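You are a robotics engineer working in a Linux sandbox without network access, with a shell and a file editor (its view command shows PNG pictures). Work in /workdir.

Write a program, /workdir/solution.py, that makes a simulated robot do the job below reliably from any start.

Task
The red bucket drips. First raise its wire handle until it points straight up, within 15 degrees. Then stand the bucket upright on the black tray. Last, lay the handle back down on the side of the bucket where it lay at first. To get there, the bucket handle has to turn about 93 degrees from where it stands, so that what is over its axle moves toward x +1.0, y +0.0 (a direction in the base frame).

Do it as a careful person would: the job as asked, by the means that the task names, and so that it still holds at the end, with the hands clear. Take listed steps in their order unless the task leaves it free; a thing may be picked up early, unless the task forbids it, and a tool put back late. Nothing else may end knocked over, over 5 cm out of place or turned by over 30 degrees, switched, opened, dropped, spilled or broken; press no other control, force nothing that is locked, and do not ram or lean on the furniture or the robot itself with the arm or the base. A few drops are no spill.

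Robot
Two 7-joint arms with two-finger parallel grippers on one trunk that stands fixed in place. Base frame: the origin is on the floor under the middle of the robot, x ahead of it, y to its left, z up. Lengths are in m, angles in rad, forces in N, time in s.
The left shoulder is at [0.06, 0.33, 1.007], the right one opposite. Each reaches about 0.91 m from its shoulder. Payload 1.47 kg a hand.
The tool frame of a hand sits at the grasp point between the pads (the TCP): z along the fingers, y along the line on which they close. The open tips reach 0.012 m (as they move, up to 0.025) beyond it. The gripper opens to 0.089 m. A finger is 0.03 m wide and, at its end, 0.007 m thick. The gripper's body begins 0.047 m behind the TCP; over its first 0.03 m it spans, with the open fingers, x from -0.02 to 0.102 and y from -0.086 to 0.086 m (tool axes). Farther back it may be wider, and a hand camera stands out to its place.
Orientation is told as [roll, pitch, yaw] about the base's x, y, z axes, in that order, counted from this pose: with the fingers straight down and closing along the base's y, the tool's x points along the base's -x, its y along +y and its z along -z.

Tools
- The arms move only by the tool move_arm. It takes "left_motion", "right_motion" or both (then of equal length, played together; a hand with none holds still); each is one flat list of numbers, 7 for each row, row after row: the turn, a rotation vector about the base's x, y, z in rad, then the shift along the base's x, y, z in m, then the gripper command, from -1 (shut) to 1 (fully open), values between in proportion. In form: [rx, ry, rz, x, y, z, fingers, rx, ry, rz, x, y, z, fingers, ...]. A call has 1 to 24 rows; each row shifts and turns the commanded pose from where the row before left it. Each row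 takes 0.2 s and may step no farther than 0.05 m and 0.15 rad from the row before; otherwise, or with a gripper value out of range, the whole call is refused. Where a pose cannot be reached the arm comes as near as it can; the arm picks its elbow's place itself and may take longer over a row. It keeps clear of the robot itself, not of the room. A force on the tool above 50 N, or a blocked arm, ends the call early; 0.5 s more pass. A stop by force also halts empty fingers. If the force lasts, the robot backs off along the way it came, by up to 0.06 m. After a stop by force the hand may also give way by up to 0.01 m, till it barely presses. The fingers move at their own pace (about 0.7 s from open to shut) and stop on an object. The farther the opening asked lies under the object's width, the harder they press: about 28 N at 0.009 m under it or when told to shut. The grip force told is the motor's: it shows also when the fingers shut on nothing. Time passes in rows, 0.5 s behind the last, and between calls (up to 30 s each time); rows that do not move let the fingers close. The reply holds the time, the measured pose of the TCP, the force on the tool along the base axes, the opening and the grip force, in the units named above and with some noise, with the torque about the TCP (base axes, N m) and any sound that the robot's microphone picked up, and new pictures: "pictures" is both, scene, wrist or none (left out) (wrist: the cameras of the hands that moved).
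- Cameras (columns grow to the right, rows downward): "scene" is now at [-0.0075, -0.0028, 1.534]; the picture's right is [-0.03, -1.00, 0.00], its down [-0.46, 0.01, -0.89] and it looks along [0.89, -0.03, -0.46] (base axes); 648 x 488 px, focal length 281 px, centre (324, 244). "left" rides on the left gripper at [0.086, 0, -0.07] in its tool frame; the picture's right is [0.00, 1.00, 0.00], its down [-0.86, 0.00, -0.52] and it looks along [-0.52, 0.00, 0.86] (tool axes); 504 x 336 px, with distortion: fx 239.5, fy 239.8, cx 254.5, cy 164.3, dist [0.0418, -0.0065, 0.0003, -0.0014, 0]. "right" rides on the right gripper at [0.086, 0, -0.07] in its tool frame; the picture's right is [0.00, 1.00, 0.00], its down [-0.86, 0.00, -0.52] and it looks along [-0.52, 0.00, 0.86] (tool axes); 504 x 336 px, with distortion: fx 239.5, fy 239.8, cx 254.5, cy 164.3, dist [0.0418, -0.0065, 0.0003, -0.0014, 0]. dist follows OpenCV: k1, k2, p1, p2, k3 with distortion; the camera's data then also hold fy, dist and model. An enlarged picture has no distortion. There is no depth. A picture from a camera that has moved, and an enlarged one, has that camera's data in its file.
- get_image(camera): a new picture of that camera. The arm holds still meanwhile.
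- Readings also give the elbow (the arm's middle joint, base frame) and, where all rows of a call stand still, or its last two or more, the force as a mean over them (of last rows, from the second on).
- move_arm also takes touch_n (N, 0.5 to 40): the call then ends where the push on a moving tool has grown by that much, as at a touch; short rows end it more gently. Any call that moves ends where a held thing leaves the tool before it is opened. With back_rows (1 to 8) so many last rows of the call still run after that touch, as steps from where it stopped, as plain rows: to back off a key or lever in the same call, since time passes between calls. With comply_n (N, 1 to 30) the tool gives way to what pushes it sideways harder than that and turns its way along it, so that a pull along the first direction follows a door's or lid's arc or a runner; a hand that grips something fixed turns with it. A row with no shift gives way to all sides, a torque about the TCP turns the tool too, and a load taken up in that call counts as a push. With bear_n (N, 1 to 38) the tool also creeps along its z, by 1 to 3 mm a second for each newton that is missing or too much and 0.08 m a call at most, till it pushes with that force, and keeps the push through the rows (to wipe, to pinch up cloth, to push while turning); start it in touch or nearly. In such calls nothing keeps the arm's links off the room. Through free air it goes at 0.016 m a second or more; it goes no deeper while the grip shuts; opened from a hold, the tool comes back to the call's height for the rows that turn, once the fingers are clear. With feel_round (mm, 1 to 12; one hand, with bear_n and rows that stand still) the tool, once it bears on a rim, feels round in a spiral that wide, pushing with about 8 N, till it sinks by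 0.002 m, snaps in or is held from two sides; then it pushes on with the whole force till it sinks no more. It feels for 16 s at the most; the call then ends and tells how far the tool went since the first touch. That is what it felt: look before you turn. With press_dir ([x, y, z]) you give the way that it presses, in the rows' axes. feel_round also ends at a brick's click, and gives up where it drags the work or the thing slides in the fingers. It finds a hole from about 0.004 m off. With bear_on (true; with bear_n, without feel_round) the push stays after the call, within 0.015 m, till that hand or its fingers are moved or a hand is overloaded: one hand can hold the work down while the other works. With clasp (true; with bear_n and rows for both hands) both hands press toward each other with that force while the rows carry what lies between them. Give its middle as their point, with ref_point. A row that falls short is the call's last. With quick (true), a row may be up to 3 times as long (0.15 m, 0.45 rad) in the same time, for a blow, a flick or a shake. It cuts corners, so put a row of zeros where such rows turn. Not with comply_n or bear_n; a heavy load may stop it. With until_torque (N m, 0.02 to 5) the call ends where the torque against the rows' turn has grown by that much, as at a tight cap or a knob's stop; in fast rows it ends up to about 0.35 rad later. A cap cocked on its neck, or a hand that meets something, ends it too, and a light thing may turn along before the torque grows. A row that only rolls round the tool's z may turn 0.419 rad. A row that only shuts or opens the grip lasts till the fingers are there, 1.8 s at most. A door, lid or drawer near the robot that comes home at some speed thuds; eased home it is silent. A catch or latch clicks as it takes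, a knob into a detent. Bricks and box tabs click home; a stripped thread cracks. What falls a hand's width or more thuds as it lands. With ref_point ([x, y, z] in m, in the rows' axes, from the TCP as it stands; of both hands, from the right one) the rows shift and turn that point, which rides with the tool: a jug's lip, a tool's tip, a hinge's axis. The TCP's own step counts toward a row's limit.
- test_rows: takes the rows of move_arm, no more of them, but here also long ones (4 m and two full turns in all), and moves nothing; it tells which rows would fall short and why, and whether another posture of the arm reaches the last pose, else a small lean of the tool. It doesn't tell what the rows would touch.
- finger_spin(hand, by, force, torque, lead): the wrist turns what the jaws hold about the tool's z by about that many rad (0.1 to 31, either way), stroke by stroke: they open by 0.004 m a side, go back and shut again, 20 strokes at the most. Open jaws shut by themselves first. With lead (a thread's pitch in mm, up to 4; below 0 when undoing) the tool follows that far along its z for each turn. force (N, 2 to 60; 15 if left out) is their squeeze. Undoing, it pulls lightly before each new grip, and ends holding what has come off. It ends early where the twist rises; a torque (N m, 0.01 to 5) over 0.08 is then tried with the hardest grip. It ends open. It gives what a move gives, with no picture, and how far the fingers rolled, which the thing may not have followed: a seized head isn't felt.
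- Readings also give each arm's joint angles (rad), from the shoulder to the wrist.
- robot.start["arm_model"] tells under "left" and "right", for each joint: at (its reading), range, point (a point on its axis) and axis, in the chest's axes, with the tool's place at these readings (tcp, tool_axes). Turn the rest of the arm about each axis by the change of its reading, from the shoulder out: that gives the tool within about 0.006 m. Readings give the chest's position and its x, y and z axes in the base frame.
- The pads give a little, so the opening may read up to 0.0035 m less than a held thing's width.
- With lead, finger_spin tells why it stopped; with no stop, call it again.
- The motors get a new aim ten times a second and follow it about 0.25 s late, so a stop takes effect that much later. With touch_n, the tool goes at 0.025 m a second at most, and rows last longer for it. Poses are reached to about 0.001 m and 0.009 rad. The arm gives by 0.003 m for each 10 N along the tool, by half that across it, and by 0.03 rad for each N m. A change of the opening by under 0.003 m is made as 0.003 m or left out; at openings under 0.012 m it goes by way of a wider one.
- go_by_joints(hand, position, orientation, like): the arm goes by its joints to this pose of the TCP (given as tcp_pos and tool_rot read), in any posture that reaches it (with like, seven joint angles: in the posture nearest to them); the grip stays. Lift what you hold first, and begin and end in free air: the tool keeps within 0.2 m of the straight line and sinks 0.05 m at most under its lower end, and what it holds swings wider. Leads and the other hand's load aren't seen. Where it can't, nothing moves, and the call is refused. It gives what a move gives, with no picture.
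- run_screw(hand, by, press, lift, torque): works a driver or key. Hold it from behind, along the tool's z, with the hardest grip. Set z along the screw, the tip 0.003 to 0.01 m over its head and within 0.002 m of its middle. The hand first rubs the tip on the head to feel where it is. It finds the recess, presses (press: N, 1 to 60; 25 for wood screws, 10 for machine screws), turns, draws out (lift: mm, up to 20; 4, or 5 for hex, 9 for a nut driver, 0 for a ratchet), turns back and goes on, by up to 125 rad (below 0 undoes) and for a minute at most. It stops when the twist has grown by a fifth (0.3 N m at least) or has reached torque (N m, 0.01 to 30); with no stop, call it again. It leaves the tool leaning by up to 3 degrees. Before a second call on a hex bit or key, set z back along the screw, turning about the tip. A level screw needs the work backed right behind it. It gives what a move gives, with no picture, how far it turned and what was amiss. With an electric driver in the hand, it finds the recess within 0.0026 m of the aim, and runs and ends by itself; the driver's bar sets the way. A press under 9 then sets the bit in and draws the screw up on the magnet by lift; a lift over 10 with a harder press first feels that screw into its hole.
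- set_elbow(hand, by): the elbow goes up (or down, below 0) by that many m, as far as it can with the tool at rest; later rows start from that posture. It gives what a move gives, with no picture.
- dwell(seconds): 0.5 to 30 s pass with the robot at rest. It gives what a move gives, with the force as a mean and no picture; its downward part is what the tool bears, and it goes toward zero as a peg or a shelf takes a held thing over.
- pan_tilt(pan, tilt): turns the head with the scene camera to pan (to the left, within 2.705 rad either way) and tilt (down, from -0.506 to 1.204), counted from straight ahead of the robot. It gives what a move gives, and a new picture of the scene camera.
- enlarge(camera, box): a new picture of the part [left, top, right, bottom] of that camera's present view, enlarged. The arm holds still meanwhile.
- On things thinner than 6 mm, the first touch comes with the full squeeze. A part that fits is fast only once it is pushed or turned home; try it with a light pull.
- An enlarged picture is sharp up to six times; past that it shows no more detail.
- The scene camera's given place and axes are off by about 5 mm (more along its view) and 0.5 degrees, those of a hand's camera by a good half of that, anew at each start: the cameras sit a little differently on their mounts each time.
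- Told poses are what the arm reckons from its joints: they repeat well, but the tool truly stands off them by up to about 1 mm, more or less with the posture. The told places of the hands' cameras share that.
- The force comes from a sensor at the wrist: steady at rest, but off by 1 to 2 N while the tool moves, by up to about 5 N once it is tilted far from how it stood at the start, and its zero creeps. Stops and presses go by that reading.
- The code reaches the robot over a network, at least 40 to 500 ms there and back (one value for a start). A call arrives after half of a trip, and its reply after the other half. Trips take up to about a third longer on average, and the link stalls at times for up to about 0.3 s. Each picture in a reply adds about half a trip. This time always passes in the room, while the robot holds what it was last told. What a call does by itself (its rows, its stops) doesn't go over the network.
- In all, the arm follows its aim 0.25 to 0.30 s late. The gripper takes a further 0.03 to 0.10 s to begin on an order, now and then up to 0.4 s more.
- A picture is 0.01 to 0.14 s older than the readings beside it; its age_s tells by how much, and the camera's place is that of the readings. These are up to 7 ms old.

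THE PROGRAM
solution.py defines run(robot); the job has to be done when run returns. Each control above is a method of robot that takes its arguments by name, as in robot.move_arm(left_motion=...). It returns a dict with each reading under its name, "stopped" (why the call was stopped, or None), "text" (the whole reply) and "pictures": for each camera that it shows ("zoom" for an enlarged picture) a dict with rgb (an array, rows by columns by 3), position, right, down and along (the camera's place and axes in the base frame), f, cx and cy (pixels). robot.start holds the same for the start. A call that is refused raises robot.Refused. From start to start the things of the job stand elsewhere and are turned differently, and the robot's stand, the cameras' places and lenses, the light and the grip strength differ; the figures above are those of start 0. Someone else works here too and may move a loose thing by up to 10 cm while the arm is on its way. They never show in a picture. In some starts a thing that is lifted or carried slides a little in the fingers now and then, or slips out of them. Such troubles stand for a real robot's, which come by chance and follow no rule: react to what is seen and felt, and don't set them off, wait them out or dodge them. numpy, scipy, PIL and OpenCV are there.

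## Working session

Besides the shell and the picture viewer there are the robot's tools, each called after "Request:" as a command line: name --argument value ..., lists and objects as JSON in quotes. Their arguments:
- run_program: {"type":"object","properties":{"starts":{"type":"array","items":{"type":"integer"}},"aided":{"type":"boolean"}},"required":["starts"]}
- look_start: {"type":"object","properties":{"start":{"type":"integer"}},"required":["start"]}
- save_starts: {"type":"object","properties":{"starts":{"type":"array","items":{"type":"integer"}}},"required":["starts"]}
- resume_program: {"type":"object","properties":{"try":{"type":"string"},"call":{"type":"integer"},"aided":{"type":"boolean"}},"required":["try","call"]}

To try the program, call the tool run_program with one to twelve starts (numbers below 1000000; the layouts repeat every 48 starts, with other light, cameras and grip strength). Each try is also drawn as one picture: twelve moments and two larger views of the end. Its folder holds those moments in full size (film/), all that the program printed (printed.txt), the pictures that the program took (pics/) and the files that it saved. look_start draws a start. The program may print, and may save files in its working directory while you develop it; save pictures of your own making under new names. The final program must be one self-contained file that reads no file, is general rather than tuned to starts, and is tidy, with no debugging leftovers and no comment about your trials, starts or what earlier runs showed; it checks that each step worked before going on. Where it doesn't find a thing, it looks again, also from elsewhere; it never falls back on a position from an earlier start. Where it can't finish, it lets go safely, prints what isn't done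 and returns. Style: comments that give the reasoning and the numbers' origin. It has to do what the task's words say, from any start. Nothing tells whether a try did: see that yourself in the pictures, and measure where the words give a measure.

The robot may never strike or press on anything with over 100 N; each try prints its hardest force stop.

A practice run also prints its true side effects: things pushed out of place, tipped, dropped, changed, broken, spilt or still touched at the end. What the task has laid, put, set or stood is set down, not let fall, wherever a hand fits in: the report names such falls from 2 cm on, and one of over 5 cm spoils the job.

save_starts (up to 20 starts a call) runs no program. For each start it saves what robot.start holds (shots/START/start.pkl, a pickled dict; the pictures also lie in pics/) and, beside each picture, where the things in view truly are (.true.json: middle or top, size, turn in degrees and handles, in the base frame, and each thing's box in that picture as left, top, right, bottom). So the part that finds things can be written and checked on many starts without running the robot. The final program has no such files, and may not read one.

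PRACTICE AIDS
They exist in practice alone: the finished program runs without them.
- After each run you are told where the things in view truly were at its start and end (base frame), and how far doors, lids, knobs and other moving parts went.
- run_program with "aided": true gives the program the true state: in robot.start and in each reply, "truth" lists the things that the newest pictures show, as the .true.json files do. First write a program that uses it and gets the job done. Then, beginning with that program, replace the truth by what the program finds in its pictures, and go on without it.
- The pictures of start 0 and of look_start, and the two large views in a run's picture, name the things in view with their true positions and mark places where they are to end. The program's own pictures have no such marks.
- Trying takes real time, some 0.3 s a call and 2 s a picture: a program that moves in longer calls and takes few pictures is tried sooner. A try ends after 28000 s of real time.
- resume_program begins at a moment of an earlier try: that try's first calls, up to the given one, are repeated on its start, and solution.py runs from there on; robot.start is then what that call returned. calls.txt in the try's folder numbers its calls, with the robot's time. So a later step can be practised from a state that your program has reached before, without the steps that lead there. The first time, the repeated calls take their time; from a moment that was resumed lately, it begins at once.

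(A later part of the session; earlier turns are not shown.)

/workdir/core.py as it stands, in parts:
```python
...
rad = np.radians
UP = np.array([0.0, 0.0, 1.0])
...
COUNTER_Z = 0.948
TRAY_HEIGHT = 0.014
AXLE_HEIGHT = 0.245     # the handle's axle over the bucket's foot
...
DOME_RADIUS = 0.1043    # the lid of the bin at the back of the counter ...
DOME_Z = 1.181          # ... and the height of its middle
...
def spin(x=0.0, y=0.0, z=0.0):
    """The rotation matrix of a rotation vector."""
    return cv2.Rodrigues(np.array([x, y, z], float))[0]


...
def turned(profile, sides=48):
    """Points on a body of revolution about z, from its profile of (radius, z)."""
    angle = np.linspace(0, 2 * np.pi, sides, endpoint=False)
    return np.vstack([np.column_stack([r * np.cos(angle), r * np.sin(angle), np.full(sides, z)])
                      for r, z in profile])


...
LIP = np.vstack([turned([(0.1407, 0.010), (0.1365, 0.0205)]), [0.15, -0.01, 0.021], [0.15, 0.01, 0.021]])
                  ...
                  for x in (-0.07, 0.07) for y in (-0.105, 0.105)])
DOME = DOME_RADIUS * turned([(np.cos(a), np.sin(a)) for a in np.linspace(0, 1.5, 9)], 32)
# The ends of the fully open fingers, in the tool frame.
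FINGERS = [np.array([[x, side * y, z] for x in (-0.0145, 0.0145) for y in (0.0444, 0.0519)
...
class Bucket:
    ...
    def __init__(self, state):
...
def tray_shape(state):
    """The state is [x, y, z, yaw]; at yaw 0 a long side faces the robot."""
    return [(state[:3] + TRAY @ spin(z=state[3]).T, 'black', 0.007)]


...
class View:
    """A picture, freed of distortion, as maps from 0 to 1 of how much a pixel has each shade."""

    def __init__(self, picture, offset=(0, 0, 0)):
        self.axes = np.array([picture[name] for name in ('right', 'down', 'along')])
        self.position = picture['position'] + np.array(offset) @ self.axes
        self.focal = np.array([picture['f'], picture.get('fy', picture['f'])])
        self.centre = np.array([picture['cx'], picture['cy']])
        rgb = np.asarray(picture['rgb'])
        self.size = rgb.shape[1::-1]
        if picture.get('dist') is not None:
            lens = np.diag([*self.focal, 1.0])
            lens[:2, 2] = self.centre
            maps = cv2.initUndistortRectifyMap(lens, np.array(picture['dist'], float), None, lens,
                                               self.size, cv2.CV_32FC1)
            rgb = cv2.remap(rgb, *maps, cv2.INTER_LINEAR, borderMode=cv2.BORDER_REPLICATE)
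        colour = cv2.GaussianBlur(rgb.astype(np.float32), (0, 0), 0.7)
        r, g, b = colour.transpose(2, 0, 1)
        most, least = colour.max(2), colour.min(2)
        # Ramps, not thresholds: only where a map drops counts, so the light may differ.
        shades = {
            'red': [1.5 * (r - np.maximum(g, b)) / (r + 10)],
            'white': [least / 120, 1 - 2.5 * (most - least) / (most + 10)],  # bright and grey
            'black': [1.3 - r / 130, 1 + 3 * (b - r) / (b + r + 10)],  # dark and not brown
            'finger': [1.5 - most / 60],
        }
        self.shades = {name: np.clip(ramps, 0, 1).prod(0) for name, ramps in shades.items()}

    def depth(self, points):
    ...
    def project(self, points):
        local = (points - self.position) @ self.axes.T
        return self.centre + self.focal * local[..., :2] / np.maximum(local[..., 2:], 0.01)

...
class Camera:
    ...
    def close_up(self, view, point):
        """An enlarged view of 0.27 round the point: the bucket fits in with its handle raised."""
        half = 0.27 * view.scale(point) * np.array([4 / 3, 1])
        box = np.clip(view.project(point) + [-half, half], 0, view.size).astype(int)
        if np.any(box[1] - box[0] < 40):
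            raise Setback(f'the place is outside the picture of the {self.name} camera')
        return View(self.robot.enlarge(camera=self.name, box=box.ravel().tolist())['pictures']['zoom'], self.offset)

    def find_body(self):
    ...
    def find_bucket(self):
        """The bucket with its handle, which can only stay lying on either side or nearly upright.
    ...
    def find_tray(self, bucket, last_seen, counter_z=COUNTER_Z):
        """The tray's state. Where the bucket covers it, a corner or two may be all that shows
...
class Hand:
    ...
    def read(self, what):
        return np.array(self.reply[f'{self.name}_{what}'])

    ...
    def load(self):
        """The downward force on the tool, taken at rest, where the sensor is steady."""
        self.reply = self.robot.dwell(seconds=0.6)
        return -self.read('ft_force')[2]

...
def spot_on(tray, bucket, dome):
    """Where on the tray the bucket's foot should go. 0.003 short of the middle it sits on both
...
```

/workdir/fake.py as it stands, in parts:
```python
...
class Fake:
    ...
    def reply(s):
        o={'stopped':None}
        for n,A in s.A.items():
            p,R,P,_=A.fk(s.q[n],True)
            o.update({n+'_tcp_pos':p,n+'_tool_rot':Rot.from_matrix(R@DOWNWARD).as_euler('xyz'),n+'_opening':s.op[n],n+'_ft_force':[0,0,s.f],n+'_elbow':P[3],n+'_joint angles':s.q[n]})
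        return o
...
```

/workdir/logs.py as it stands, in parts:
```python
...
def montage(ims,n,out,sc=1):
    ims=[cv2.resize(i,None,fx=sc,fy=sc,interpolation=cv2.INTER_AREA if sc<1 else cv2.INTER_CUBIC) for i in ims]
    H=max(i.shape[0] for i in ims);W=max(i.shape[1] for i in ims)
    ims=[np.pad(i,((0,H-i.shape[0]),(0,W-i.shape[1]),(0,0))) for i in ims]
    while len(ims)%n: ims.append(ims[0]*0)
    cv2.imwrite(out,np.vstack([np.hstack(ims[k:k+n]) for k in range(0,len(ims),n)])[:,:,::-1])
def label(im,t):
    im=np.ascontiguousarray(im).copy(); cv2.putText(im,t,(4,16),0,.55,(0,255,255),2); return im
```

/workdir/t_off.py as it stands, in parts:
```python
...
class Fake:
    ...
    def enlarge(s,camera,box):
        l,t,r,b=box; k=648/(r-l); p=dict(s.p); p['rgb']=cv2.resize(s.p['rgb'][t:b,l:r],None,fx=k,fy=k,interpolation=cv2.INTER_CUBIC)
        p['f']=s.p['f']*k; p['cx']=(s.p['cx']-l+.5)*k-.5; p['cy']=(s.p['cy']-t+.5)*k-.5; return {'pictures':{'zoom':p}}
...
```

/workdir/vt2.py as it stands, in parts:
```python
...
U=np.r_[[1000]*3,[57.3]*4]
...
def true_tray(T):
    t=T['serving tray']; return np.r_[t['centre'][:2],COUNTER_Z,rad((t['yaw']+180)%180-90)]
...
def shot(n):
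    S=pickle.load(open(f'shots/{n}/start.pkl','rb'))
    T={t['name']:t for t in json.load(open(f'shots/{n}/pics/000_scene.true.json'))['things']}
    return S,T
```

```bash
cd /workdir && sed -n 420,740p core.py; cat wrap.py
```

```text
        self.reply = self.robot.dwell(seconds=0.6)
        return -self.read('ft_force')[2]

    def move(self, *poses, step=0.03, turn=0.1):
        """Go through the poses in straight lines, by at most step and turn in a row of 0.2 s."""
        rows = []
        for goal, goal_axes in poses:
            shift, twist = goal - self.aim[0], Rotation.from_matrix(goal_axes @ self.aim[1].T).as_rotvec()
            count = int(np.ceil(max(np.linalg.norm(shift) / step, np.linalg.norm(twist) / turn, 1)))
            rows += [np.r_[twist / count, shift / count, 2 * self.opening / FULL_OPENING - 1]] * count
            self.aim = goal, goal_axes
        for first in range(0, len(rows), 24):
            motion = np.concatenate(rows[first:first + 24]).tolist()
            self.reply = self.robot.move_arm(**{f'{self.name}_motion': motion}, pictures='none')
            if self.reply['stopped']:
                self.aim = self.pose()
                raise Setback(f'the {self.name} arm was stopped: {self.reply["stopped"]}')
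        if np.linalg.norm(self.pose()[0] - self.aim[0]) > 0.008:
            self.aim = self.pose()
            raise Setback(f'the {self.name} hand fell short of its goal')

    def shift(self, by, **pace):
        self.move((self.aim[0] + by, self.aim[1]), **pace)

    def jaws(self, opening):
        self.opening = opening
        self.move(self.aim)

    def free_pose(self, x, y, z, pitch, inward):
        """A pose on this hand's side, the fingers tilted down by pitch and turned inward."""
        return np.array([x, self.side * y, z]), spin(z=-self.side * inward) @ spin(y=pitch) @ self.level

    def unfold(self):
        """The arm starts with its shoulder so turned that the first joint reaches its limit before
        the elbow points ahead. Give the first and third joints half a turn each, at a pose with
        the upper arm nearly vertical, where the tool hardly moves by that."""
        self.move(self.free_pose(0.3, 0.33, 1.375, rad(90), 0), step=0.04, turn=0.14)
        orientation = Rotation.from_matrix(self.aim[1] @ DOWNWARD).as_euler('xyz')
        try:
            self.reply = self.robot.go_by_joints(hand=self.name, position=self.aim[0].tolist(),
                                                 orientation=orientation.tolist(),
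                                                 like=[-1.5, 0.31, 2.29, 0.74, -0.44, 2.57, -1.14])
        except self.robot.Refused:
            print(f'The {self.name} arm keeps its first posture, with less reach.')
        self.aim = self.pose()

    def lower_elbow(self, z):
        """Left to itself the elbow creeps up till hand and forearm are in line, where the wrist
        has to flip. Bring it down to this height; the tool stays where it is."""
        if self.read('elbow')[2] > z + 0.01:
            self.reply = self.robot.set_elbow(hand=self.name, by=float(z - self.read('elbow')[2]))

    def overhead(self, pose):
        """The pose at the parking height, and no nearer to the robot than when parked. By way of
        it the wrist passes in front of the shoulder; over it, the elbow would swing round."""
        return np.array([max(pose[0][0], PARK_X), pose[0][1], PARK_Z]), pose[1]

    def park(self):
        self.move(self.free_pose(PARK_X, 0.42, PARK_Z, 0, rad(25)), step=0.04, turn=0.12)
        self.lower_elbow(0.97)  # just under the shoulder, and still short of the second joint's limit

    def back_out(self, bucket):
        """Draw the open fingers off the handle and rise to the parking height."""
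        self.shift(-0.035 * self.aim[1][:, 2], step=0.012)
        if self.aim[0][2] > bucket.axle[2] + 0.05:
            # Should the handle tip after the lower finger, it slides off within this way.
            self.shift(-0.1 * bucket.axes[:, 0], step=0.02)
        else:
            self.shift(0.08 * UP)
        self.move(self.overhead(self.aim))

    def at(self, bucket, point, ahead, above=0.0, pitch=0.0, skew=0.0):
        """The pose that has the point so far ahead of the TCP and so far above it, the fingers
        turned by skew from square to the axle, then tilted down about the axle by pitch."""
        frame = bucket.axes @ spin(y=pitch) @ spin(z=skew)
        return point - frame @ [ahead, 0, above], frame @ self.level

    def cradling(self, bucket, start, end):
        """Poses 5 degrees apart along the handle's arc, with the grip resting on the lower pad."""
        return [self.at(bucket, bucket.grip(swing), 0.005, GRIP_RADIUS - SLACK / 2, CRADLE)
                for swing in np.linspace(start, end, int(abs(end - start) / rad(5)) + 2)]

    def past_rim(self, bucket):
        """Poses from under the lying grip to over the rim. The lower fingertip keeps 0.143 from
        the bucket's axis, between the rim (0.139) and where the grip would drop off it (0.149),
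        and the fingers tilt down only once it is as high as the rim."""
        return [self.at(bucket, bucket.beside(0.143, up), TIP_REACH, -SLACK / 2, rad(pitch))
                for up, pitch in ((-0.023, 0), (0, 0), (0.016, 10), (0.031, 20))]

    def look(self, expected):
        """The bucket as the hand camera sees it, if it is about as expected."""
        leeway = [0.01, 0.01, 0.006, 0.05, 0.015, 0.015, 0.01 if expected.swing == LYING else 0.05]
        state, (grip, *body) = fit(self.camera.view(), bucket_shape, expected.state, leeway,
                                   (0.025, *NEAR_REACHES, 0.003))
        bucket = Bucket(state)
        # The fingers hide part of the outlines, and the head camera may be 0.015 off.
        if grip < 0.4 or max(body) < 0.25 or np.linalg.norm(bucket.grip() - expected.grip()) > 0.03:
            raise Setback('the bucket or its handle is not where it should be')
        return bucket

    def straighten(self, expected):
        """Look at the handle and turn it about its axle to where it stays up by itself."""
        bucket = self.look(expected)
        turn = spin(*bucket.axes[:, 1] * (bucket.swing - bucket.plumb - UPRIGHT))
        self.move((bucket.axle + turn @ (self.aim[0] - bucket.axle), turn @ self.aim[1]), step=0.004)


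# ---------------------------------------------------------------------------------------------
# The job

def stands_on(bucket, tray):
    """If the bucket is upright with its middle well inside the tray. Its foot is a little wider
    than the tray, so it stands level on both rims or leans by 3 degrees on one."""
    across, along, _ = (bucket.foot - tray[:3]) @ spin(z=tray[3])
    return abs(across) < 0.045 and abs(along) < 0.06 and bucket.tilt < rad(7)


def spot_on(tray, bucket, dome):
    """Where on the tray the bucket's foot should go. 0.003 short of the middle it sits on both
    rims. If its lip would come within 0.004 of the bin's lid there, take the nearest place where
    it doesn't, rather along the tray than across it."""
    offsets = np.array([(x, y, 0) for x in np.arange(0, -0.021, -0.002) for y in np.arange(-0.03, 0.031, 0.005)])
    spots = tray[:3] + (offsets - [0.003, 0, 0]) @ spin(z=tray[3]).T
    cost = np.linalg.norm(offsets * [1, 0.2, 0], axis=1)
    if dome is not None:
        lips = spots[:, None] + LIP @ spin(z=bucket.yaw).T + (TRAY_HEIGHT + AXLE_HEIGHT) * UP
        gaps = np.linalg.norm(lips - dome, axis=2).min(1) - DOME_RADIUS
        cost += 10 * np.maximum(0.004 - gaps, 0)
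    return spots[cost.argmin()]


class Job:
    # The head's (pan, tilt): first on the middle of the counter, then to either side.
    GAZES = ((0.05, 0.55), (0.45, 0.7), (-0.35, 0.7))

    def __init__(self, robot):
        self.robot = robot
        self.head = Camera(robot, 'scene')
        self.left, self.right = Hand(robot, 'left'), Hand(robot, 'right')
        self.tray = self.dome = None  # as last seen
        self.left_to_do = 'raise the handle, stand the bucket on the tray, lay the handle down'

    def with_head(self, find):
        """What find makes of the head camera, from another gaze if need be."""
        for pan, tilt in self.GAZES:
            self.robot.pan_tilt(pan=pan, tilt=tilt)
            try:
                return find(self.head)
            except Setback as setback:
                reason = setback
        raise reason

    def survey(self):
        """Find the things with the head, or else with a hand held out toward the counter's edge.
        Gives the bucket."""
        def find(camera):
            bucket = camera.find_bucket()
            self.tray = camera.find_tray(bucket, self.tray)
            if self.dome is None:
                self.dome = camera.find_dome(bucket, self.tray)
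            return bucket

        try:
            return self.with_head(find)
        except Setback as setback:
            reason = setback
        for hand in (self.left, self.right):
            hand.move(hand.free_pose(0.33, 0.2, 1.42, rad(25), rad(60)))
            try:
                return find(hand.camera)
            except Setback as setback:
                reason = setback
            finally:
                hand.park()
        raise reason

    def raise_handle(self, hand, bucket):
        bucket = bucket.swung(LYING)
        hand.opening = SLACK
        hand.move(hand.overhead(hand.at(bucket, bucket.grip(), 0.09)))
        for distance in (0.09, 0.05):  # the first leaves room for the head camera's error
            hand.move(hand.at(bucket, bucket.grip(), distance))
            bucket = hand.look(bucket).swung(LYING)
        hand.move(*hand.past_rim(bucket), hand.cradling(bucket, OVER_RIM, 0)[0], step=0.006, turn=0.05)
        bucket = hand.look(bucket.swung(OVER_RIM))
        # Near the top 0.001 of height makes a degree, so do the last few degrees by sight.
        nearly = bucket.plumb + rad(6)
        hand.move(*hand.cradling(bucket, OVER_RIM, nearly), step=0.015)
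        hand.straighten(bucket.swung(nearly))

    def carry(self, hand, bucket):
        # To reach across, the fingers point away from the shoulder, as far as the pads still
        # cover the grip. They tilt up a little, so that a slipping grip rolls inward, not out.
        x, y, _ = bucket.axle - [0.06, hand.side * 0.33, 0]
        stance = dict(pitch=rad(-5), skew=np.clip(np.arctan2(y, x) - bucket.yaw, rad(-35), rad(35)))
        hand.opening = WIDE
        hand.move(hand.at(bucket, bucket.grip(), 0.08, **stance))
        hand.lower_elbow(COUNTER_Z + 0.15)
        bucket = hand.look(bucket)
        hand.move(hand.at(bucket, bucket.grip(), 0.005, **stance), step=0.012)
        hand.jaws(0)
        if not hand.holding():
            raise Setback('the fingers did not close on the grip')
        taken_at = hand.aim[0]

        def carried():
            """Where the bucket should be by now."""
            return bucket.shifted(hand.aim[0] - taken_at)

        try:
            hand.shift(LIFT * UP, step=0.005)
            # Travel 0.03 nearer to the robot than either end, clear of the things at the back.
            way = spot_on(self.tray, bucket, self.dome) - hand.look(carried()).axle
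            lane = min(way[0], 0) - 0.03
            place, axes = hand.aim
            hand.move(*[(place + [lane, share * way[1], 0], axes) for share in (0.1, 1)], step=0.018)
            for _ in range(4):
                way = self.with_head(lambda camera: self.way_to_tray(camera, bucket))
                hand.shift(way, step=0.008)
                if np.linalg.norm(way) < 0.02:  # too short a shift to have gone wrong
                    break
        finally:
            if hand.holding():
                self.set_down(hand, taken_at[2])
                hand.straighten(carried())  # the grip may have rolled, or the bucket come to lean

    def way_to_tray(self, camera, bucket):
        """The level shift that brings the hanging bucket over the tray as it lies now. Both are
        taken from the same camera, the counter's height too, so that its error cancels."""
        seen, _ = camera.find_body()
        self.tray = camera.find_tray(seen, self.tray, seen.foot[2] - LIFT)
        return (spot_on(self.tray, bucket, self.dome) - seen.axle) * [1, 1, 0]

    def set_down(self, hand, counter_level):
        """Lower the bucket till most of its weight is off the hand, at most to the counter."""
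        load = hand.load()
        hand.shift(-0.005 * UP, step=0.003)
        while hand.load() > load - 0.7 * WEIGHT and hand.aim[0][2] > counter_level:
            hand.shift(-0.0015 * UP)

    def lay_handle(self, hand, bucket):
        hand.opening = WIDE
        hand.move(hand.at(bucket, bucket.grip(), 0.07, pitch=CRADLE))
        bucket = hand.look(bucket)
        # The upper fingertip now reaches down behind the grip. Drawn straight back, it tips the
        # handle over its balance and onto the lower pad, which is at 18 degrees.
        hand.move(hand.at(bucket, bucket.grip(), 0.003, 0.002, CRADLE), step=0.012)
        hand.jaws(SLACK)
        tipped, *arc = hand.cradling(bucket, bucket.plumb + rad(18), OVER_RIM)
        hand.move(tipped, step=0.006)
        hand.move(*arc, step=0.015)
        bucket = hand.look(bucket.swung(OVER_RIM))
        hand.move(*hand.past_rim(bucket)[:0:-1], step=0.006, turn=0.05)
        # The lower finger sinks away as the jaws open, and leaves the handle on its stop.
        hand.opening = WIDE
        hand.move(hand.at(bucket, bucket.grip(LYING), 0.022), step=0.004)

    def withdraw(self, hand, bucket):
        """Let go and park. Each part is tried even if the one before was cut short."""
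        for part in (lambda: hand.jaws(WIDE), lambda: hand.back_out(bucket), hand.park):
            try:
                part()
            except Setback as setback:
                print(f'While letting go, {setback}.')

    def next_step(self, bucket):
        """The step that is due and the hand for it, or None if all is done."""
        nearer = self.left if bucket.axle[1] > 0 else self.right
        standing, placed = abs(bucket.swing - bucket.plumb) < STANDING, stands_on(bucket, self.tray)
        print(f'The handle is at {np.degrees(bucket.swing):.0f} degrees; the bucket leans by '
              f'{np.degrees(bucket.tilt):.0f} and is {"on" if placed else "off"} the tray.')
        self.left_to_do = 'lay the handle down'
        if not placed:
            self.left_to_do = 'stand the bucket on the tray, ' + self.left_to_do
        if standing and placed:
            return self.lay_handle, nearer
        if standing:
            return self.carry, self.left if self.tray[1] > 0 else self.right
        if bucket.swing < 0:
            raise Setback('the handle lies on the far side, out of reach')
        if not placed:
            self.left_to_do = 'raise the handle, ' + self.left_to_do
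            return self.raise_handle, nearer
        return None

    def do(self):
        """Tells if the job got done. A Setback out of here leaves both hands free."""
        for hand in (self.left, self.right):
            hand.unfold()
            hand.park()
        for _ in range(12):  # three steps and the last look, with two more tries for each
            bucket = self.survey()
            due = self.next_step(bucket)
            if due is None:
                return True
            step, hand = due
            try:
                step(hand, bucket)
            except Setback as setback:
                print(f'Setback: {setback}.')
            self.withdraw(hand, bucket)
        return False


def run(robot):
    job = Job(robot)
    try:
        done = job.do()
    except Setback as setback:
        print(f'Setback: {setback}.')
        done = False
    print('Done.' if done else f'Not done: {job.left_to_do}.')


# ======== development wrapper ========
import pickle as _pk, sys as _sys, traceback as _tb
_LOG=[]; _T={}; _out=[]
def _tp(*a): _out.append(' '.join(str(k) for k in a))
np.set_printoptions(precision=1,suppress=True,linewidth=250)
def _true():
    if 'bucket' not in _T or 'bucket handle' not in _T: return None
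    h,b=_T['bucket handle'],_T['bucket']; C=np.array(h['pivot']); c=np.array(b['centre'])
    up=C-c; up/=np.linalg.norm(up)
    if b['tilt']==0: up=UP
    return np.r_[C,rad(b['yaw']+90),-up[1],up[0],rad(h['now'])]
def _where():
    return '/'.join(f.name for f in _tb.extract_stack()[:-2] if f.name in('raise_handle','carry','lay_handle','withdraw','survey','set_down','look','way_to_tray','unfold','park','straighten','back_out','find_body','find_bucket','find_tray','find_dome'))
class _Proxy:
    def __init__(s,r): s._r=r; s.start=r.start; s.Refused=r.Refused; s._note('start',r.start)
    def _note(s,name,o):
        for t in o.get('truth',[]) or []: _T[t['name']]=t
        w=_where(); _LOG.append((name,w,dict(o),dict(_T)))
        if name in('move_arm','go_by_joints','dwell','set_elbow'):
            n=s._hand
            _tp(f"#{len(_LOG)-1} {o['time_s']:.1f} {w} {name[:4]} {n[0]} tcp",np.array(o[n+'_tcp_pos'])*1000,'F',np.array(o[n+'_ft_force']),'op',round(o[n+'_opening']*1000,1),'q',np.round(o[n+'_joint angles'],2).tolist(),'el',np.round(o[n+'_elbow'],2).tolist(),o['stopped'] or '')
    def __getattr__(s,name):
        f=getattr(s._r,name)
        def call(**k):
            if name=='move_arm': s._hand='left' if 'left_motion' in k else 'right'
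            if name in('go_by_joints','set_elbow'): s._hand=k['hand']
            o=f(**k); s._note(name,o); return o
        return call
_fit=fit
def fit(view,shape,guess,leeway,reaches):
    st,m=_fit(view,shape,guess,leeway,reaches); t=_true(); U=np.r_[[1000]*3,[57.3]*4]
    line=f'   fit#{len(_LOG)-1} {_where()} {shape.__name__} {st*U[:len(st)]} m {np.round(m,2).tolist()}'
    if t is not None and len(st)==7 and reaches is not FAR_REACHES:
        line+=f' err {(st-t)*U} griperr {(Bucket(st).grip()-Bucket(t).grip())*1000} true swing {t[6]*57.3:.1f}'
        if 'serving tray' in _T:
            tr=_T['serving tray']; d=(Bucket(t).foot-tr['centre'])@spin(z=rad(tr['yaw']+90))
            if np.linalg.norm(d)<.12: line+=f' foot {d[:2]*1000} tilt {_T["bucket"]["tilt"]}'
    if reaches is not FAR_REACHES or len(st)==3: _tp(line)
    return st,m
_run=run
def run(robot):
    try: _run(_Proxy(robot))
    except Exception: print(_tb.format_exc()[-900:])
    finally:
        open('trace.txt','w').write('\n'.join(_out)+'\n'); _pk.dump(_LOG,open('log.pkl','wb'))
```

```bash
cd /workdir && ls; ls runs; cat t_off.py; cat cal2.py; cat logs.py
```

```text
aided1.py
binm.py
cal.py
cal2.py
calib.pkl
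calib.py
cat.py
core.py
core_v1.py
emu.py
f2.py
f3.py
fake.py
fing.py
fing2.py
fitik.py
flip.py
flip2.py
flip3.py
flip4.py
flip5.py
geo.py
kin.py
lib0.py
logs.py
m1.py
m2.py
mont.py
motion.py
ov.py
pics
plan1.py
plan2.py
plan3.py
plan4.py
plan5.py
plan6.py
plan7.py
plan8.py
post.py
post2.py
runs
shots
solution.py
start0
t_black.py
t_dome.py
t_false.py
t_hand.py
t_lean.py
t_off.py
t_off2.py
t_search.py
t_tray.py
t_tray2.py
t_zb.py
tab.py
tri.py
v
vis.py
vis2.py
vt.py
vt2.py
wrap.py
004_start26
005_start0
006_start0
007_start0
008_start9
009_start9
010_start10
010_start27
011_start17
011_start2
011_start20
011_start23
011_start26
011_start31
011_start36
011_start37
012_start2
013_start36
014_start36
015_start2
016_start10
016_start20
016_start36
017_start106
017_start113
017_start116
017_start122
017_start127
017_start132
# offline check of the finders on saved starts and logs
from core import *
import core,pickle,json,time
np.set_printoptions(precision=1,suppress=True,linewidth=200)
from vt2 import shot,true_state,true_tray,U
class Fake:
    def __init__(s,p): s.p=p
    def get_image(s,camera): return {'pictures':{camera:s.p}}
    def enlarge(s,camera,box):
        l,t,r,b=box; k=648/(r-l); p=dict(s.p); p['rgb']=cv2.resize(s.p['rgb'][t:b,l:r],None,fx=k,fy=k,interpolation=cv2.INTER_CUBIC)
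        p['f']=s.p['f']*k; p['cx']=(s.p['cx']-l+.5)*k-.5; p['cy']=(s.p['cy']-t+.5)*k-.5; return {'pictures':{'zoom':p}}
E=[]
for n in range(60):
    S,T=shot(n); c=Camera(Fake(S['pictures']['scene']),'scene'); t0=time.time()
    try:
        b=c.find_bucket(); t=c.find_tray(b); d=c.find_dome(b,t)
    except Setback as e: print(n,e); continue
    sp=(spot_on(t,b,d)-t[:3])@spin(z=t[3])
    off=np.array(T['igniter button']['centre'][:2])-[.495,-.312] if 'igniter button' in T else np.nan
    E.append(np.r_[(b.state-true_state(T))*U,(t-true_tray(T))*U[:4],(d[:2]-off-[.86,.295])*1000,np.linalg.norm((d-t[:3])[:2])*1000,time.time()-t0])
    if abs(sp[0])>.0035 or abs(sp[1])>.001: print(n,sp[:2]*1000,E[-1][-2].round(),end='; ')
    mount_error(S['pictures']['left'])
print()
for f in(np.nanmean,np.nanstd,np.nanmin,np.nanmax): print(f(E,0))
from ov import *
import glob,sys
from multiprocessing import Pool
np.set_printoptions(precision=2,suppress=True,linewidth=200)
D=[];H=[]
for r in sorted(glob.glob('runs/01[6-9]_*'))+sorted(glob.glob('runs/02*')):
    Lg=load(r[5:])
    if not Lg[-1][3]: continue
    off={n:mount_error(Lg[0][2]['pictures'][n]) for n in('left','right')}
    for k,(name,w,o,T) in enumerate(Lg[:66 if r.endswith('016_start36') else 130]):
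        if name=='get_image' and w.endswith('look'):
            (n,p),=o['pictures'].items(); t=true_state(T)
            D.append((w[:-5]+('' if t[6]<.3 else '66' if t[6]<1.4 else '93'),View(p,off[n]),t,und(p)))
        if name=='enlarge' and w=='survey/find_bucket/find_body':
            p=pic(o); t=true_state(T); v=View(p)
            b,_=fit(v,body_shape,np.r_[t[:3],0,0,0,0],[0.03, 0.03, 0.015, 0.01, 0.03, 0.03, 0.01],NEAR_REACHES)
            H.append(('head'+('93' if t[6]>1 else 'tray' if k>60 else ''),v,t,p['rgb'],Bucket(b)))
c=lambda x:np.clip(x,0,1)
def W(kind,rgb):
    col=cv2.GaussianBlur(rgb.astype(np.float32),(0,0),.7); r,g,b=col.transpose(2,0,1); most,least=col.max(2),col.min(2)
    if kind=='A': return c(least/120)*c(1-2.5*(most-least)/(most+10))
    if kind=='A250': return c(least/250)*c(1-2.5*(most-least)/(most+10))
    if kind=='b': return c(b/255)
    k,s=kind
    return c(b/k)*c(1-s*(np.maximum(r,g)-b)/(most+10))
def ev(kind):
    E={}; rng=np.random.default_rng(0)
    for w,v,t,rgb in D:
        v.shades['white']=W(kind,rgb)
        g=t+rng.normal(size=7)*[.003,.003,.002,.03,.005,.005,.02 if t[6]<1.4 else 0]
        st,m=fit(v,bucket_shape,g,[0.01,0.01,0.006,0.05,0.015,0.015,0.01 if t[6]>1.4 else .05],(0.025,*NEAR_REACHES,0.003))
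        a,b=Bucket(st),Bucket(t)
        E.setdefault(w,[]).append(np.r_[m[0],np.degrees(a.yaw-b.yaw),np.degrees(a.swing-a.plumb-b.swing+b.plumb),(a.grip()-b.grip())*1000])
    for w,v,t,rgb,body in H:
        v.shades['white']=W(kind,rgb)
        class C(Camera):
            def find_body(s): return body,v
        guesses = [np.r_[body.axle, rad(yaw), body.state[4:6], swing] for yaw in range(-48, 49, 4) for swing in (LYING, -LYING, *rad([-8, -4, 0, 4, 8]))]
        st = search(v, grip_shape, guesses, 0, 0.006)
        st, m = fit(v, bucket_shape, st, [0.01, 0.01, 0.01, 0.1, 0.03, 0.03, 0.1 if abs(st[6]) < STANDING else 0.01], NEAR_REACHES[1:])
        a,b=Bucket(st),Bucket(t)
        E.setdefault(w,[]).append(np.r_[m[0],np.degrees(a.yaw-b.yaw),np.degrees(a.swing-a.plumb-b.swing+b.plumb),0,0,0])
    return kind,E
if __name__=='__main__':
    for par,E in Pool().imap(ev,['A','A250','b',(120,2.5),(200,2.5),(255,2.5),(255,1.2),(200,4)]):
        print(par)
        for w,e in sorted(E.items()): e=np.array(e); print(f'   {w:26s} {len(e):2d} match {e[:,0].min():.2f} {e[:,0].mean():.2f}',np.sqrt(np.mean(e[:,1:]**2,0)),abs(e[:,1:3]).max(0))
import pickle,glob,numpy as np,cv2
def load(run): return pickle.load(open(f'/workdir/runs/{run}/log.pkl','rb'))
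def pic(o): 
    p=o['pictures']; return p.get('zoom') or list(p.values())[0]
def montage(ims,n,out,sc=1):
    ims=[cv2.resize(i,None,fx=sc,fy=sc,interpolation=cv2.INTER_AREA if sc<1 else cv2.INTER_CUBIC) for i in ims]
    H=max(i.shape[0] for i in ims);W=max(i.shape[1] for i in ims)
    ims=[np.pad(i,((0,H-i.shape[0]),(0,W-i.shape[1]),(0,0))) for i in ims]
    while len(ims)%n: ims.append(ims[0]*0)
    cv2.imwrite(out,np.vstack([np.hstack(ims[k:k+n]) for k in range(0,len(ims),n)])[:,:,::-1])
def label(im,t):
    im=np.ascontiguousarray(im).copy(); cv2.putText(im,t,(4,16),0,.55,(0,255,255),2); return im
```

```bash
cd /workdir && cat vt2.py | head -30; cat binm.py | head -40; cat runs/017_start116/printed.txt; ls runs/017_start116; grep -n "foot" runs/017_start116/trace.txt | cut -c1-260 | tail -12
```

```text
from logs import *
import vis2,json,time
from vis2 import *
np.set_printoptions(precision=1,suppress=True,linewidth=200)
RUNS=[r[5:] for r in sorted(glob.glob('runs/01[01]_*'))]
U=np.r_[[1000]*3,[57.3]*4]
def true_state(T):
    h,b=T['bucket handle'],T['bucket']; C=np.array(h['pivot']); c=np.array(b['centre'])
    up=C-c; up/=np.linalg.norm(up)
    if b['tilt']==0: up=UP
    return np.r_[C,rad(b['yaw']+90),-up[1],up[0],rad(h['now'])]
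def true_tray(T):
    t=T['serving tray']; return np.r_[t['centre'][:2],COUNTER_Z,rad((t['yaw']+180)%180-90)]
def draw(view,dbg,sc=1):
    im=cv2.resize(view.rgb,None,fx=sc,fy=sc,interpolation=cv2.INTER_CUBIC).copy()
    for px,n,(o,c,s,vv) in dbg:
        for p,nn,oo,cc,v in zip(px,n,o,c,vv):
            if not v: continue
            a=(p+.5)*sc-.5;b=(p+nn*oo+.5)*sc-.5
            cv2.line(im,tuple(np.round(a*16).astype(int)),tuple(np.round(b*16).astype(int)),(0,255,255) if cc>.12 else (255,0,255),1,cv2.LINE_AA,4)
            cv2.circle(im,tuple(np.round(a*16).astype(int)),16,(0,255,0) if cc>.12 else (0,0,255),-1,cv2.LINE_AA,4)
    return im
def shot(n):
    S=pickle.load(open(f'shots/{n}/start.pkl','rb'))
    T={t['name']:t for t in json.load(open(f'shots/{n}/pics/000_scene.true.json'))['things']}
    return S,T
import json,glob,pickle,numpy as np
from geo import *
names={}
for f in glob.glob('shots/*/pics/*.true.json'):
    for t in json.load(open(f))['things']: names.setdefault(t['name'],(f,t))
for k,(f,t) in names.items():
    if 'bin' in k: print(f,t)
print(list(names))
def truth(i):
    d={}
    for c in('left','right','scene'):
        d.update({x['name']:x for x in json.load(open(f'shots/{i}/pics/000_{c}.true.json'))['things']})
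    return d
res=[]
for i in range(48):
    d=truth(i)
    if 'igniter button' in d: off=np.array(d['igniter button']['centre'][:2])-[.495,-.312]
    elif 'butter dish' in d: off=np.array(d['butter dish']['centre'][:2])-[.675,-.465]
    else: off=np.array(d['bucket']['centre'][:2])-[.63,-.15]
    b=np.array([.86,.295])+off; t=np.array(d['serving tray']['centre'][:2])
    res.append((round(float(np.linalg.norm(b-t)),3),i,np.round(t-off,3).tolist(),d['serving tray']['yaw']))
for r in sorted(res)[:24]: print(r)
# dome: sphere fit from zoom
c=loadpic('runs/005_start0/pics/002_zoom')
uv=np.array([(791,115),(799,82),(815,58),(845,41),(878,36),(915,44),(950,66),(971,95),(980,120)])-[648,0]
d=rays(c,uv); 
from scipy.optimize import least_squares
r=least_squares(lambda x: np.linalg.norm(np.cross(np.array([.86,x[0],x[1]])-c['position'],d),axis=1)-x[2],[.295,1.186,.1]); print(r.x,r.fun)
The handle is at 93 degrees; the bucket leans by 0 and is off the tray.
The handle is at 1 degrees; the bucket leans by 0 and is off the tray.
The handle is at 0 degrees; the bucket leans by 2 and is on the tray.
The handle is at 93 degrees; the bucket leans by 3 and is on the tray.
Done.
calls.txt
film
film.png
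log.pkl
pics
printed.txt
solution.py
trace.txt
43:   fit#48 carry/way_to_tray/find_body body_shape [ 602.2  323.5 1224.1   -0.    -0.8   -1.     0. ] m [0.8, 0.97] err [ 7.2 -9.5  6.1 -0.  -0.8 -1.  -0.2] griperr [ 5.1 -7.4  6.1] true swing 0.2 foot [-37.4  21.2] tilt 0
46:   fit#54 carry/way_to_tray/find_body body_shape [ 620.   322.4 1223.9    0.    -0.4   -1.1    0. ] m [0.79, 0.97] err [ 7.  -9.6  5.9  0.  -0.4 -1.1  3.1] griperr [-3.6 -8.5  6.1] true swing -3.1 foot [-19.4  22.1] tilt 0
64:   fit#73 carry/straighten/look bucket_shape [ 625.1  339.1 1206.4   -1.6    0.3    0.7   -0.8] m [0.84, 1.0, 0.0] err [ 5.1  1.1  1.4 -0.6  0.3 -0.3  1.9] griperr [-0.5  0.3  1.7] true swing -2.7 foot [-17.4  28.3] tilt 1
72:   fit#83 survey/find_bucket/find_body body_shape [ 627.4  326.7 1208.6   -0.    -0.2    1.9    0. ] m [0.79, 0.93] err [  6.4 -10.3   6.6   3.   -0.7  -1.6  -0.9] griperr [ 4.5 -8.5  6.7] true swing 0.9 foot [-27.4  28.5] tilt 3
73:   fit#83 survey/find_bucket bucket_shape [ 627.5  326.7 1209.4   -9.7   -0.4    2.2    0.3] m [0.82, 0.82, 0.95] err [  6.5 -10.3   7.4  -6.7  -0.9  -1.3  -0.6] griperr [ 4.6 -8.1  7.4] true swing 0.9 foot [-27.4  28.5] tilt 3
76:   fit#87 lay_handle/look bucket_shape [ 619.7  335.7 1205.6   -5.     0.3    2.1    0.4] m [0.85, 0.94, 0.0] err [-1.3 -1.3  3.6 -2.  -0.2 -1.4 -0.5] griperr [-3.8 -0.9  3.7] true swing 0.9 foot [-27.4  28.5] tilt 3
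81:   fit#92 lay_handle/look bucket_shape [ 621.8  337.6 1202.9   -2.9    0.6    2.7   65.8] m [0.99, 0.84, 0.77] err [ 0.8  0.6 -0.1  0.1  0.6 -0.8 -0.6] griperr [ 0.5 -0.4 -0.6] true swing 66.4 foot [-27.   26.3] tilt 3
90:   fit#103 survey/find_bucket/find_body body_shape [ 627.   326.8 1208.9   -0.    -0.4    1.9    0. ] m [0.85, 0.88] err [  6.  -10.2   6.9   3.   -0.4  -1.7 -93. ] griperr [155.5 -16.8 150.4] true swing 93.0 foot [-27.2  26.3] tilt 3
91:   fit#103 survey/find_bucket bucket_shape [ 628.9  326.5 1209.7   -2.8   -0.3    2.8   92.8] m [0.99, 0.92, 0.96] err [  7.9 -10.5   7.7   0.2  -0.3  -0.8  -0.2] griperr [  7.9 -11.1   6.3] true swing 93.0 foot [-27.2  26.3] tilt 3
```

```bash
cd /workdir && cat > gap.py <<'E'
import json,numpy as np
from core import *
def truth(i):
    d={}
    for c in('left','right','scene'):
        d.update({x['name']:x for x in json.load(open(f'shots/{i}/pics/000_{c}.true.json'))['things']})
    return d
res=[]
for i in range(48):
    d=truth(i)
    if 'igniter button' in d: off=np.array(d['igniter button']['centre'][:2])-[.495,-.312]
    elif 'butter dish' in d: off=np.array(d['butter dish']['centre'][:2])-[.675,-.465]
    else: off=np.array(d['bucket']['centre'][:2])-[.63,-.15]
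    dome=np.r_[np.array([.86,.295])+off,DOME_Z]; t=d['serving tray']; yaw=rad((t['yaw']+180)%180-90); c=np.r_[t['centre'][:2],COUNTER_Z]
    byaw=rad(d['bucket']['yaw']+90)
    def gap(ac,al,lean=0):
        s=c+spin(z=yaw)@[ac+lean,al,0]
        lips=s+LIP@spin(z=byaw).T+(TRAY_HEIGHT+AXLE_HEIGHT)*UP
        g=np.linalg.norm(lips-dome,axis=1).min()-DOME_RADIUS
        tg=min(np.linalg.norm(s[:2]-dome[:2]-[-.124,y]) for y in(-.02,0,.02))-.131
        return min(g,tg)
    res.append((round(gap(-.003,0)*1000),i,'level best',round(max(gap(-.005,a) for a in(-.03,0,.03))*1000),'level .045',round(max(gap(-.005,a) for a in(-.045,0,.045))*1000),'lean',round(max(gap(-.023,a,.015) for a in(-.03,0,.03))*1000),'lean35',round(max(gap(-.035,a,.015) for a in(-.03,0,.03))*1000),'bin at',np.round((dome-c)[:2]@spin(z=yaw)[:2,:2],3).tolist()))
for r in sorted(res)[:26]: print(*r)
E
python3 gap.py
```

```text
-22 20 level best -17 level .045 -15 lean -14 lean35 -2 bin at [0.23, 0.011]
-11 32 level best -2 level .045 4 lean 1 lean35 13 bin at [0.241, 0.026]
-10 26 level best -5 level .045 -2 lean -2 lean35 10 bin at [0.242, 0.016]
-10 43 level best -6 level .045 -3 lean -3 lean35 9 bin at [0.242, 0.008]
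-10 46 level best -4 level .045 -2 lean -1 lean35 11 bin at [0.244, -0.005]
-9 41 level best 4 level .045 12 lean 7 lean35 18 bin at [0.24, 0.039]
-9 45 level best 4 level .045 12 lean 7 lean35 18 bin at [0.24, 0.039]
-7 2 level best 8 level .045 16 lean 10 lean35 21 bin at [0.229, 0.091]
-7 35 level best 11 level .045 20 lean 13 lean35 23 bin at [0.225, 0.101]
-6 3 level best 1 level .045 5 lean 3 lean35 15 bin at [0.244, 0.034]
-4 6 level best 1 level .045 4 lean 3 lean35 15 bin at [0.248, 0.017]
-3 37 level best 18 level .045 29 lean 20 lean35 29 bin at [0.222, 0.102]
0 7 level best 16 level .045 25 lean 19 lean35 29 bin at [0.24, 0.08]
0 31 level best 12 level .045 16 lean 14 lean35 26 bin at [0.245, -0.063]
1 5 level best 22 level .045 33 lean 24 lean35 33 bin at [0.224, 0.116]
1 22 level best 21 level .045 31 lean 23 lean35 32 bin at [0.223, 0.123]
3 24 level best 8 level .045 12 lean 11 lean35 23 bin at [0.256, -0.0]
3 29 level best 21 level .045 30 lean 24 lean35 33 bin at [0.201, 0.13]
4 0 level best 21 level .045 31 lean 24 lean35 33 bin at [0.201, 0.13]
4 19 level best 21 level .045 31 lean 23 lean35 33 bin at [0.201, 0.13]
4 23 level best 21 level .045 30 lean 23 lean35 33 bin at [0.246, 0.065]
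4 36 level best 21 level .045 31 lean 24 lean35 33 bin at [0.201, 0.13]
7 1 level best 28 level .045 37 lean 30 lean35 39 bin at [0.233, 0.097]
8 28 level best 11 level .045 13 lean 14 lean35 26 bin at [0.26, -0.005]
10 21 level best 29 level .045 40 lean 32 lean35 41 bin at [0.229, 0.129]
14 42 level best 21 level .045 26 lean 24 lean35 35 bin at [0.266, 0.022]
```

```bash
cd /workdir && sed -i "s/\['A','A250','b',(120,2.5),(200,2.5),(255,2.5),(255,1.2),(200,4)\]/['A',(120,2.5),(160,2.5),(255,2.5)]/" cal2.py && time python3 cal2.py; sed -i 's/t=c.find_tray(b);/t=c.find_tray(b,None);/' t_off.py
```

```text
A
   carry                      23 match 0.59 0.72 [1.47 1.05 2.22 2.79 1.46] [3.57 2.54]
   carry/straighten            6 match 0.77 0.84 [1.8  0.35 1.13 1.97 1.43] [3.22 0.56]
   head                        9 match 0.96 0.97 [1.05 0.54 0.   0.   0.  ] [2.52 0.95]
   head93                     17 match 0.97 0.98 [0.34 0.29 0.   0.   0.  ] [0.69 0.53]
   headtray                   12 match 0.49 0.82 [2.95 1.16 0.   0.   0.  ] [5.57 2.37]
   lay_handle                  8 match 0.65 0.84 [0.63 0.91 1.81 1.55 1.4 ] [0.98 1.44]
   lay_handle66                8 match 0.97 0.99 [0.24 0.37 0.84 0.7  0.92] [0.42 0.74]
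   raise_handle/straighten     6 match 0.87 0.93 [0.57 0.37 1.89 1.93 1.41] [1.   0.88]
   raise_handle66              9 match 0.89 0.94 [0.27 0.31 1.47 1.42 1.2 ] [0.65 0.6 ]
   raise_handle93             18 match 0.97 0.99 [0.59 0.4  1.29 1.17 0.46] [1.68 0.78]
(120, 2.5)
   carry                      23 match 0.51 0.75 [1.45 0.94 2.01 2.68 1.46] [3.58 2.54]
   carry/straighten            6 match 0.79 0.89 [1.79 0.64 1.73 2.44 1.45] [3.17 1.51]
   head                        9 match 0.96 0.97 [1.02 0.57 0.   0.   0.  ] [2.52 0.99]
   head93                     17 match 0.97 0.98 [0.34 0.29 0.   0.   0.  ] [0.7  0.54]
   headtray                   12 match 0.39 0.79 [2.92 1.31 0.   0.   0.  ] [5.31 2.78]
   lay_handle                  8 match 0.60 0.76 [0.57 0.78 1.37 1.6  1.38] [0.89 1.11]
   lay_handle66                8 match 0.96 0.98 [0.16 0.36 0.76 0.72 0.92] [0.24 0.71]
   raise_handle/straighten     6 match 0.92 0.94 [0.58 0.38 1.96 1.99 1.43] [1.04 0.88]
   raise_handle66              9 match 0.93 0.97 [0.27 0.31 1.53 1.45 1.22] [0.65 0.6 ]
   raise_handle93             18 match 0.97 0.99 [0.6  0.4  1.28 1.16 0.46] [1.68 0.78]
(160, 2.5)
   carry                      23 match 0.53 0.75 [1.45 1.09 2.32 2.57 1.57] [3.6  2.89]
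   carry/straighten            6 match 0.80 0.89 [2.1  0.84 2.64 2.36 1.54] [3.64 1.77]
   head                        9 match 0.96 0.98 [1.15 0.51 0.   0.   0.  ] [2.46 1.05]
   head93                     17 match 0.97 0.98 [0.33 0.28 0.   0.   0.  ] [0.67 0.53]
   headtray                   12 match 0.45 0.81 [3.04 1.28 0.   0.   0.  ] [6.26 2.6 ]
   lay_handle                  8 match 0.76 0.86 [0.6  0.66 1.26 1.09 1.05] [0.98 1.02]
   lay_handle66                8 match 0.95 0.98 [0.15 0.34 0.93 0.81 0.9 ] [0.28 0.68]
   raise_handle/straighten     6 match 0.93 0.95 [0.57 0.37 2.22 2.29 1.62] [0.98 0.86]
   raise_handle66              9 match 0.88 0.96 [0.27 0.3  1.74 1.67 1.36] [0.61 0.61]
   raise_handle93             18 match 0.97 0.99 [0.55 0.35 1.9  1.45 0.46] [1.59 0.72]
(255, 2.5)
   carry                      23 match 0.68 0.80 [1.34 1.15 2.14 2.16 1.62] [3.27 3.07]
   carry/straighten            6 match 0.82 0.89 [1.53 1.14 3.42 1.54 1.59] [2.84 2.18]
   head                        9 match 0.97 0.98 [2.41 0.37 0.   0.   0.  ] [4.42 0.66]
   head93                     17 match 0.97 0.99 [0.34 0.28 0.   0.   0.  ] [0.69 0.51]
   headtray                   12 match 0.76 0.91 [2.72 1.48 0.   0.   0.  ] [4.74 2.74]
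   lay_handle                  8 match 0.82 0.89 [0.42 0.45 1.58 0.79 0.93] [0.85 0.79]
   lay_handle66                8 match 0.88 0.94 [0.17 0.32 1.12 0.99 0.92] [0.32 0.63]
   raise_handle/straighten     6 match 0.64 0.87 [0.83 0.44 2.29 2.29 1.59] [1.23 1.03]
   raise_handle66              9 match 0.84 0.91 [0.27 0.31 1.98 1.82 1.47] [0.63 0.62]
   raise_handle93             18 match 0.99 0.99 [0.53 0.31 2.61 1.66 0.46] [1.54 0.66]
real	0m11.355s
user	0m18.600s
sys	0m0.754s
```

```bash
cd /workdir && cp core.py core_v2.py && python3 - <<'E'
s=open('core.py').read()
def rep(a,b):
    global s
    assert s.count(a)==1,(s.count(a),a)
    s=s.replace(a,b)
rep("""    def __init__(self, picture, offset=(0, 0, 0)):
        self.axes = np.array([picture""","""    def __init__(self, picture, offset=(0, 0, 0), afar=False):
        self.axes = np.array([picture""")
rep("""        }
        self.shades = {name""","""        }
        if afar:  # the grip may show against the pale wall, and is only brighter and less yellow
            shades['white'] = [b / 255, 1 - 2.5 * (np.maximum(r, g) - b) / (most + 10)]
        self.shades = {name""")
rep("""        return View(self.robot.enlarge(camera=self.name, box=box.ravel().tolist())['pictures']['zoom'], self.offset)
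""","""        reply = self.robot.enlarge(camera=self.name, box=box.ravel().tolist())
        return View(reply['pictures']['zoom'], self.offset, afar=True)
""")
rep("""DOME = DOME_RADIUS * turned([(np.cos(a), np.sin(a)) for a in np.linspace(0, 1.5, 9)], 32)
""","""# The bin's lid, from its middle, and the corners of the tab on its front.
DOME = DOME_RADIUS * turned([(np.cos(a), np.sin(a)) for a in np.linspace(0, 1.5, 9)], 32)
TAB = np.array([[-0.124, -0.02, 0.011], [-0.124, 0.02, 0.011]])
""")
a=s.index('def spot_on'); b=s.index('class Job')
s=s[:a]+'''def spot_on(tray, bucket, dome):
    """Where on the tray the bucket's foot should go. 0.003 short of the middle it sits level on
    both rims. But the bin may stand so close behind that the bucket would push it: then make room,
    rather along the tray than across it, where the bucket leans its top 0.015 back."""
    offsets = np.array([(x, y, 0) for x in (-0.003, -0.026) for y in np.linspace(-0.025, 0.025, 11)])
    cost = np.linalg.norm(offsets * [1, 0.2, 0], axis=1)
    turn = spin(z=tray[3]).T
    if dome is not None:
        leans = (offsets[:, :1] < -0.003) * [0.015, 0, 0]
        axles = (tray[:3] + (offsets + leans) @ turn + (TRAY_HEIGHT + AXLE_HEIGHT) * UP - dome)[:, None]
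        lip_to_lid = np.linalg.norm(axles + LIP @ spin(z=bucket.yaw).T, axis=2).min(1) - DOME_RADIUS
        wall_to_tab = np.linalg.norm(axles - TAB, axis=2).min(1) - 0.132  # the wall's radius there
        cost -= 5 * np.minimum(np.minimum(lip_to_lid, wall_to_tab), 0)
    return tray[:3] + offsets[cost.argmin()] @ turn


'''+s[b:]
open('core.py','w').write(s)
E
python3 t_off.py
```

```text
0 [ -3. -10.] 233.0; 2 [ -3. -25.] 242.0; 3 [-26. -25.] 241.0; 5 [ -3. -10.] 245.0; 6 [-26.  15.] 240.0; 19 the black tray is not in sight
20 [-26. -15.] 226.0; 21 the black tray is not in sight
22 the black tray is not in sight
23 [ -3. -15.] 244.0; 24 [-26. -20.] 245.0; 25 the black tray is not in sight
26 [-26. -15.] 230.0; 28 the black tray is not in sight
31 [-3. 25.] 241.0; 32 [-26. -25.] 238.0; 35 [ -3. -25.] 243.0; 36 [ -3. -10.] 233.0; 37 [ -3. -20.] 234.0; 38 the black tray is not in sight
41 [ -3. -25.] 240.0; 42 the black tray is not in sight
43 [-26.  20.] 233.0; 45 [-26. -25.] 231.0; 46 [-26.  25.] 235.0; 47 the black tray is not in sight
48 the black tray is not in sight
49 [ -3. -15.] 238.0; 50 the black tray is not in sight
51 [-26. -25.] 239.0; 53 the black tray is not in sight
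54 [-26. -25.] 238.0; 55 [-3. -5.] 253.0; 
[  4.2  -0.1   0.8   0.2  -0.1   0.2   0.1   6.1   2.9  -0.2   0.1  -1.2   2.5 255.1   0.7]
[ 5.4  5.3  4.2  0.3  0.4  0.2  0.1  6.6  6.   0.5  0.6  9.5  7.  19.6  0. ]
[ -7.1 -11.4  -5.9  -0.4  -0.9  -0.3  -0.1  -8.1  -8.6  -0.8  -1.3 -17.5 -12.4 226.    0.6]
[ 14.3  13.7  12.4   0.9   1.    0.6   0.2  21.4  22.2   1.2   1.9  19.3  23.1 311.1   0.7]
```

```bash
cd /workdir && cat > t_fail.py <<'E'
from core import *
import core
from logs import montage,label
from vt2 import shot,true_state,true_tray,U
np.set_printoptions(precision=1,suppress=True,linewidth=200)
exec(open('t_off.py').read().split('E=[]')[0].split('from vt2 import shot,true_state,true_tray,U')[1])
_fit=core.fit; last=[]
def fit2(*a):
    r=_fit(*a); last.append((a[0],r)); return r
core.fit=fit2
ims=[]
for n in (19,21,22,25,28,38,42,47,48,50,53,0):
    S,T=shot(n); c=Camera(Fake(S['pictures']['scene']),'scene')
    b=c.find_bucket()
    try: c.find_tray(b,None)
    except Setback: pass
    v,(st,m)=last[-1]; print(n,(st-true_tray(T))*U[:4],m)
    v=View(S['pictures']['scene']); im=S['pictures']['scene']['rgb'].copy()
    for s,col in((st,(255,0,255)),(true_tray(T),(0,255,0))):
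        cv2.polylines(im,[cv2.convexHull(v.project(tray_shape(s)[0][0]).round().astype(np.int32))],True,col,1)
    ims.append(label(im[130:400,40:440],str(n)))
montage(ims,4,'v/fail.png')
E
python3 t_fail.py
```

```text
19 [12.3 -0.6 -0.5 -0. ] [np.float64(0.6307692307692307)]
21 [ 3.5 -2.5 -0.5 -0.8] [np.float64(0.6)]
22 [-10.3  -5.2  -0.4   1.1] [np.float64(0.5769230769230769)]
25 [ 7.3  6.9 -0.3  0.5] [np.float64(0.5461538461538461)]
28 [-11.2  11.6  -0.6   1.3] [np.float64(0.6307692307692307)]
38 [ 6.  -8.8 -0.4  0. ] [np.float64(0.5692307692307692)]
42 [-9.1  3.7 -0.5  0. ] [np.float64(0.6412213740458015)]
47 [-7.8  9.1 -0.5  0.3] [np.float64(0.549618320610687)]
48 [-8.6  4.5 -0.3  0.3] [np.float64(0.6030534351145038)]
50 [ 4.8 -3.2 -0.5  0.3] [np.float64(0.6307692307692307)]
53 [ 2.9  6.2 -0.4 -0.1] [np.float64(0.6923076923076923)]
0 [14.5  1.6 -0.2 -0.1] [np.float64(0.8615384615384616)]
```

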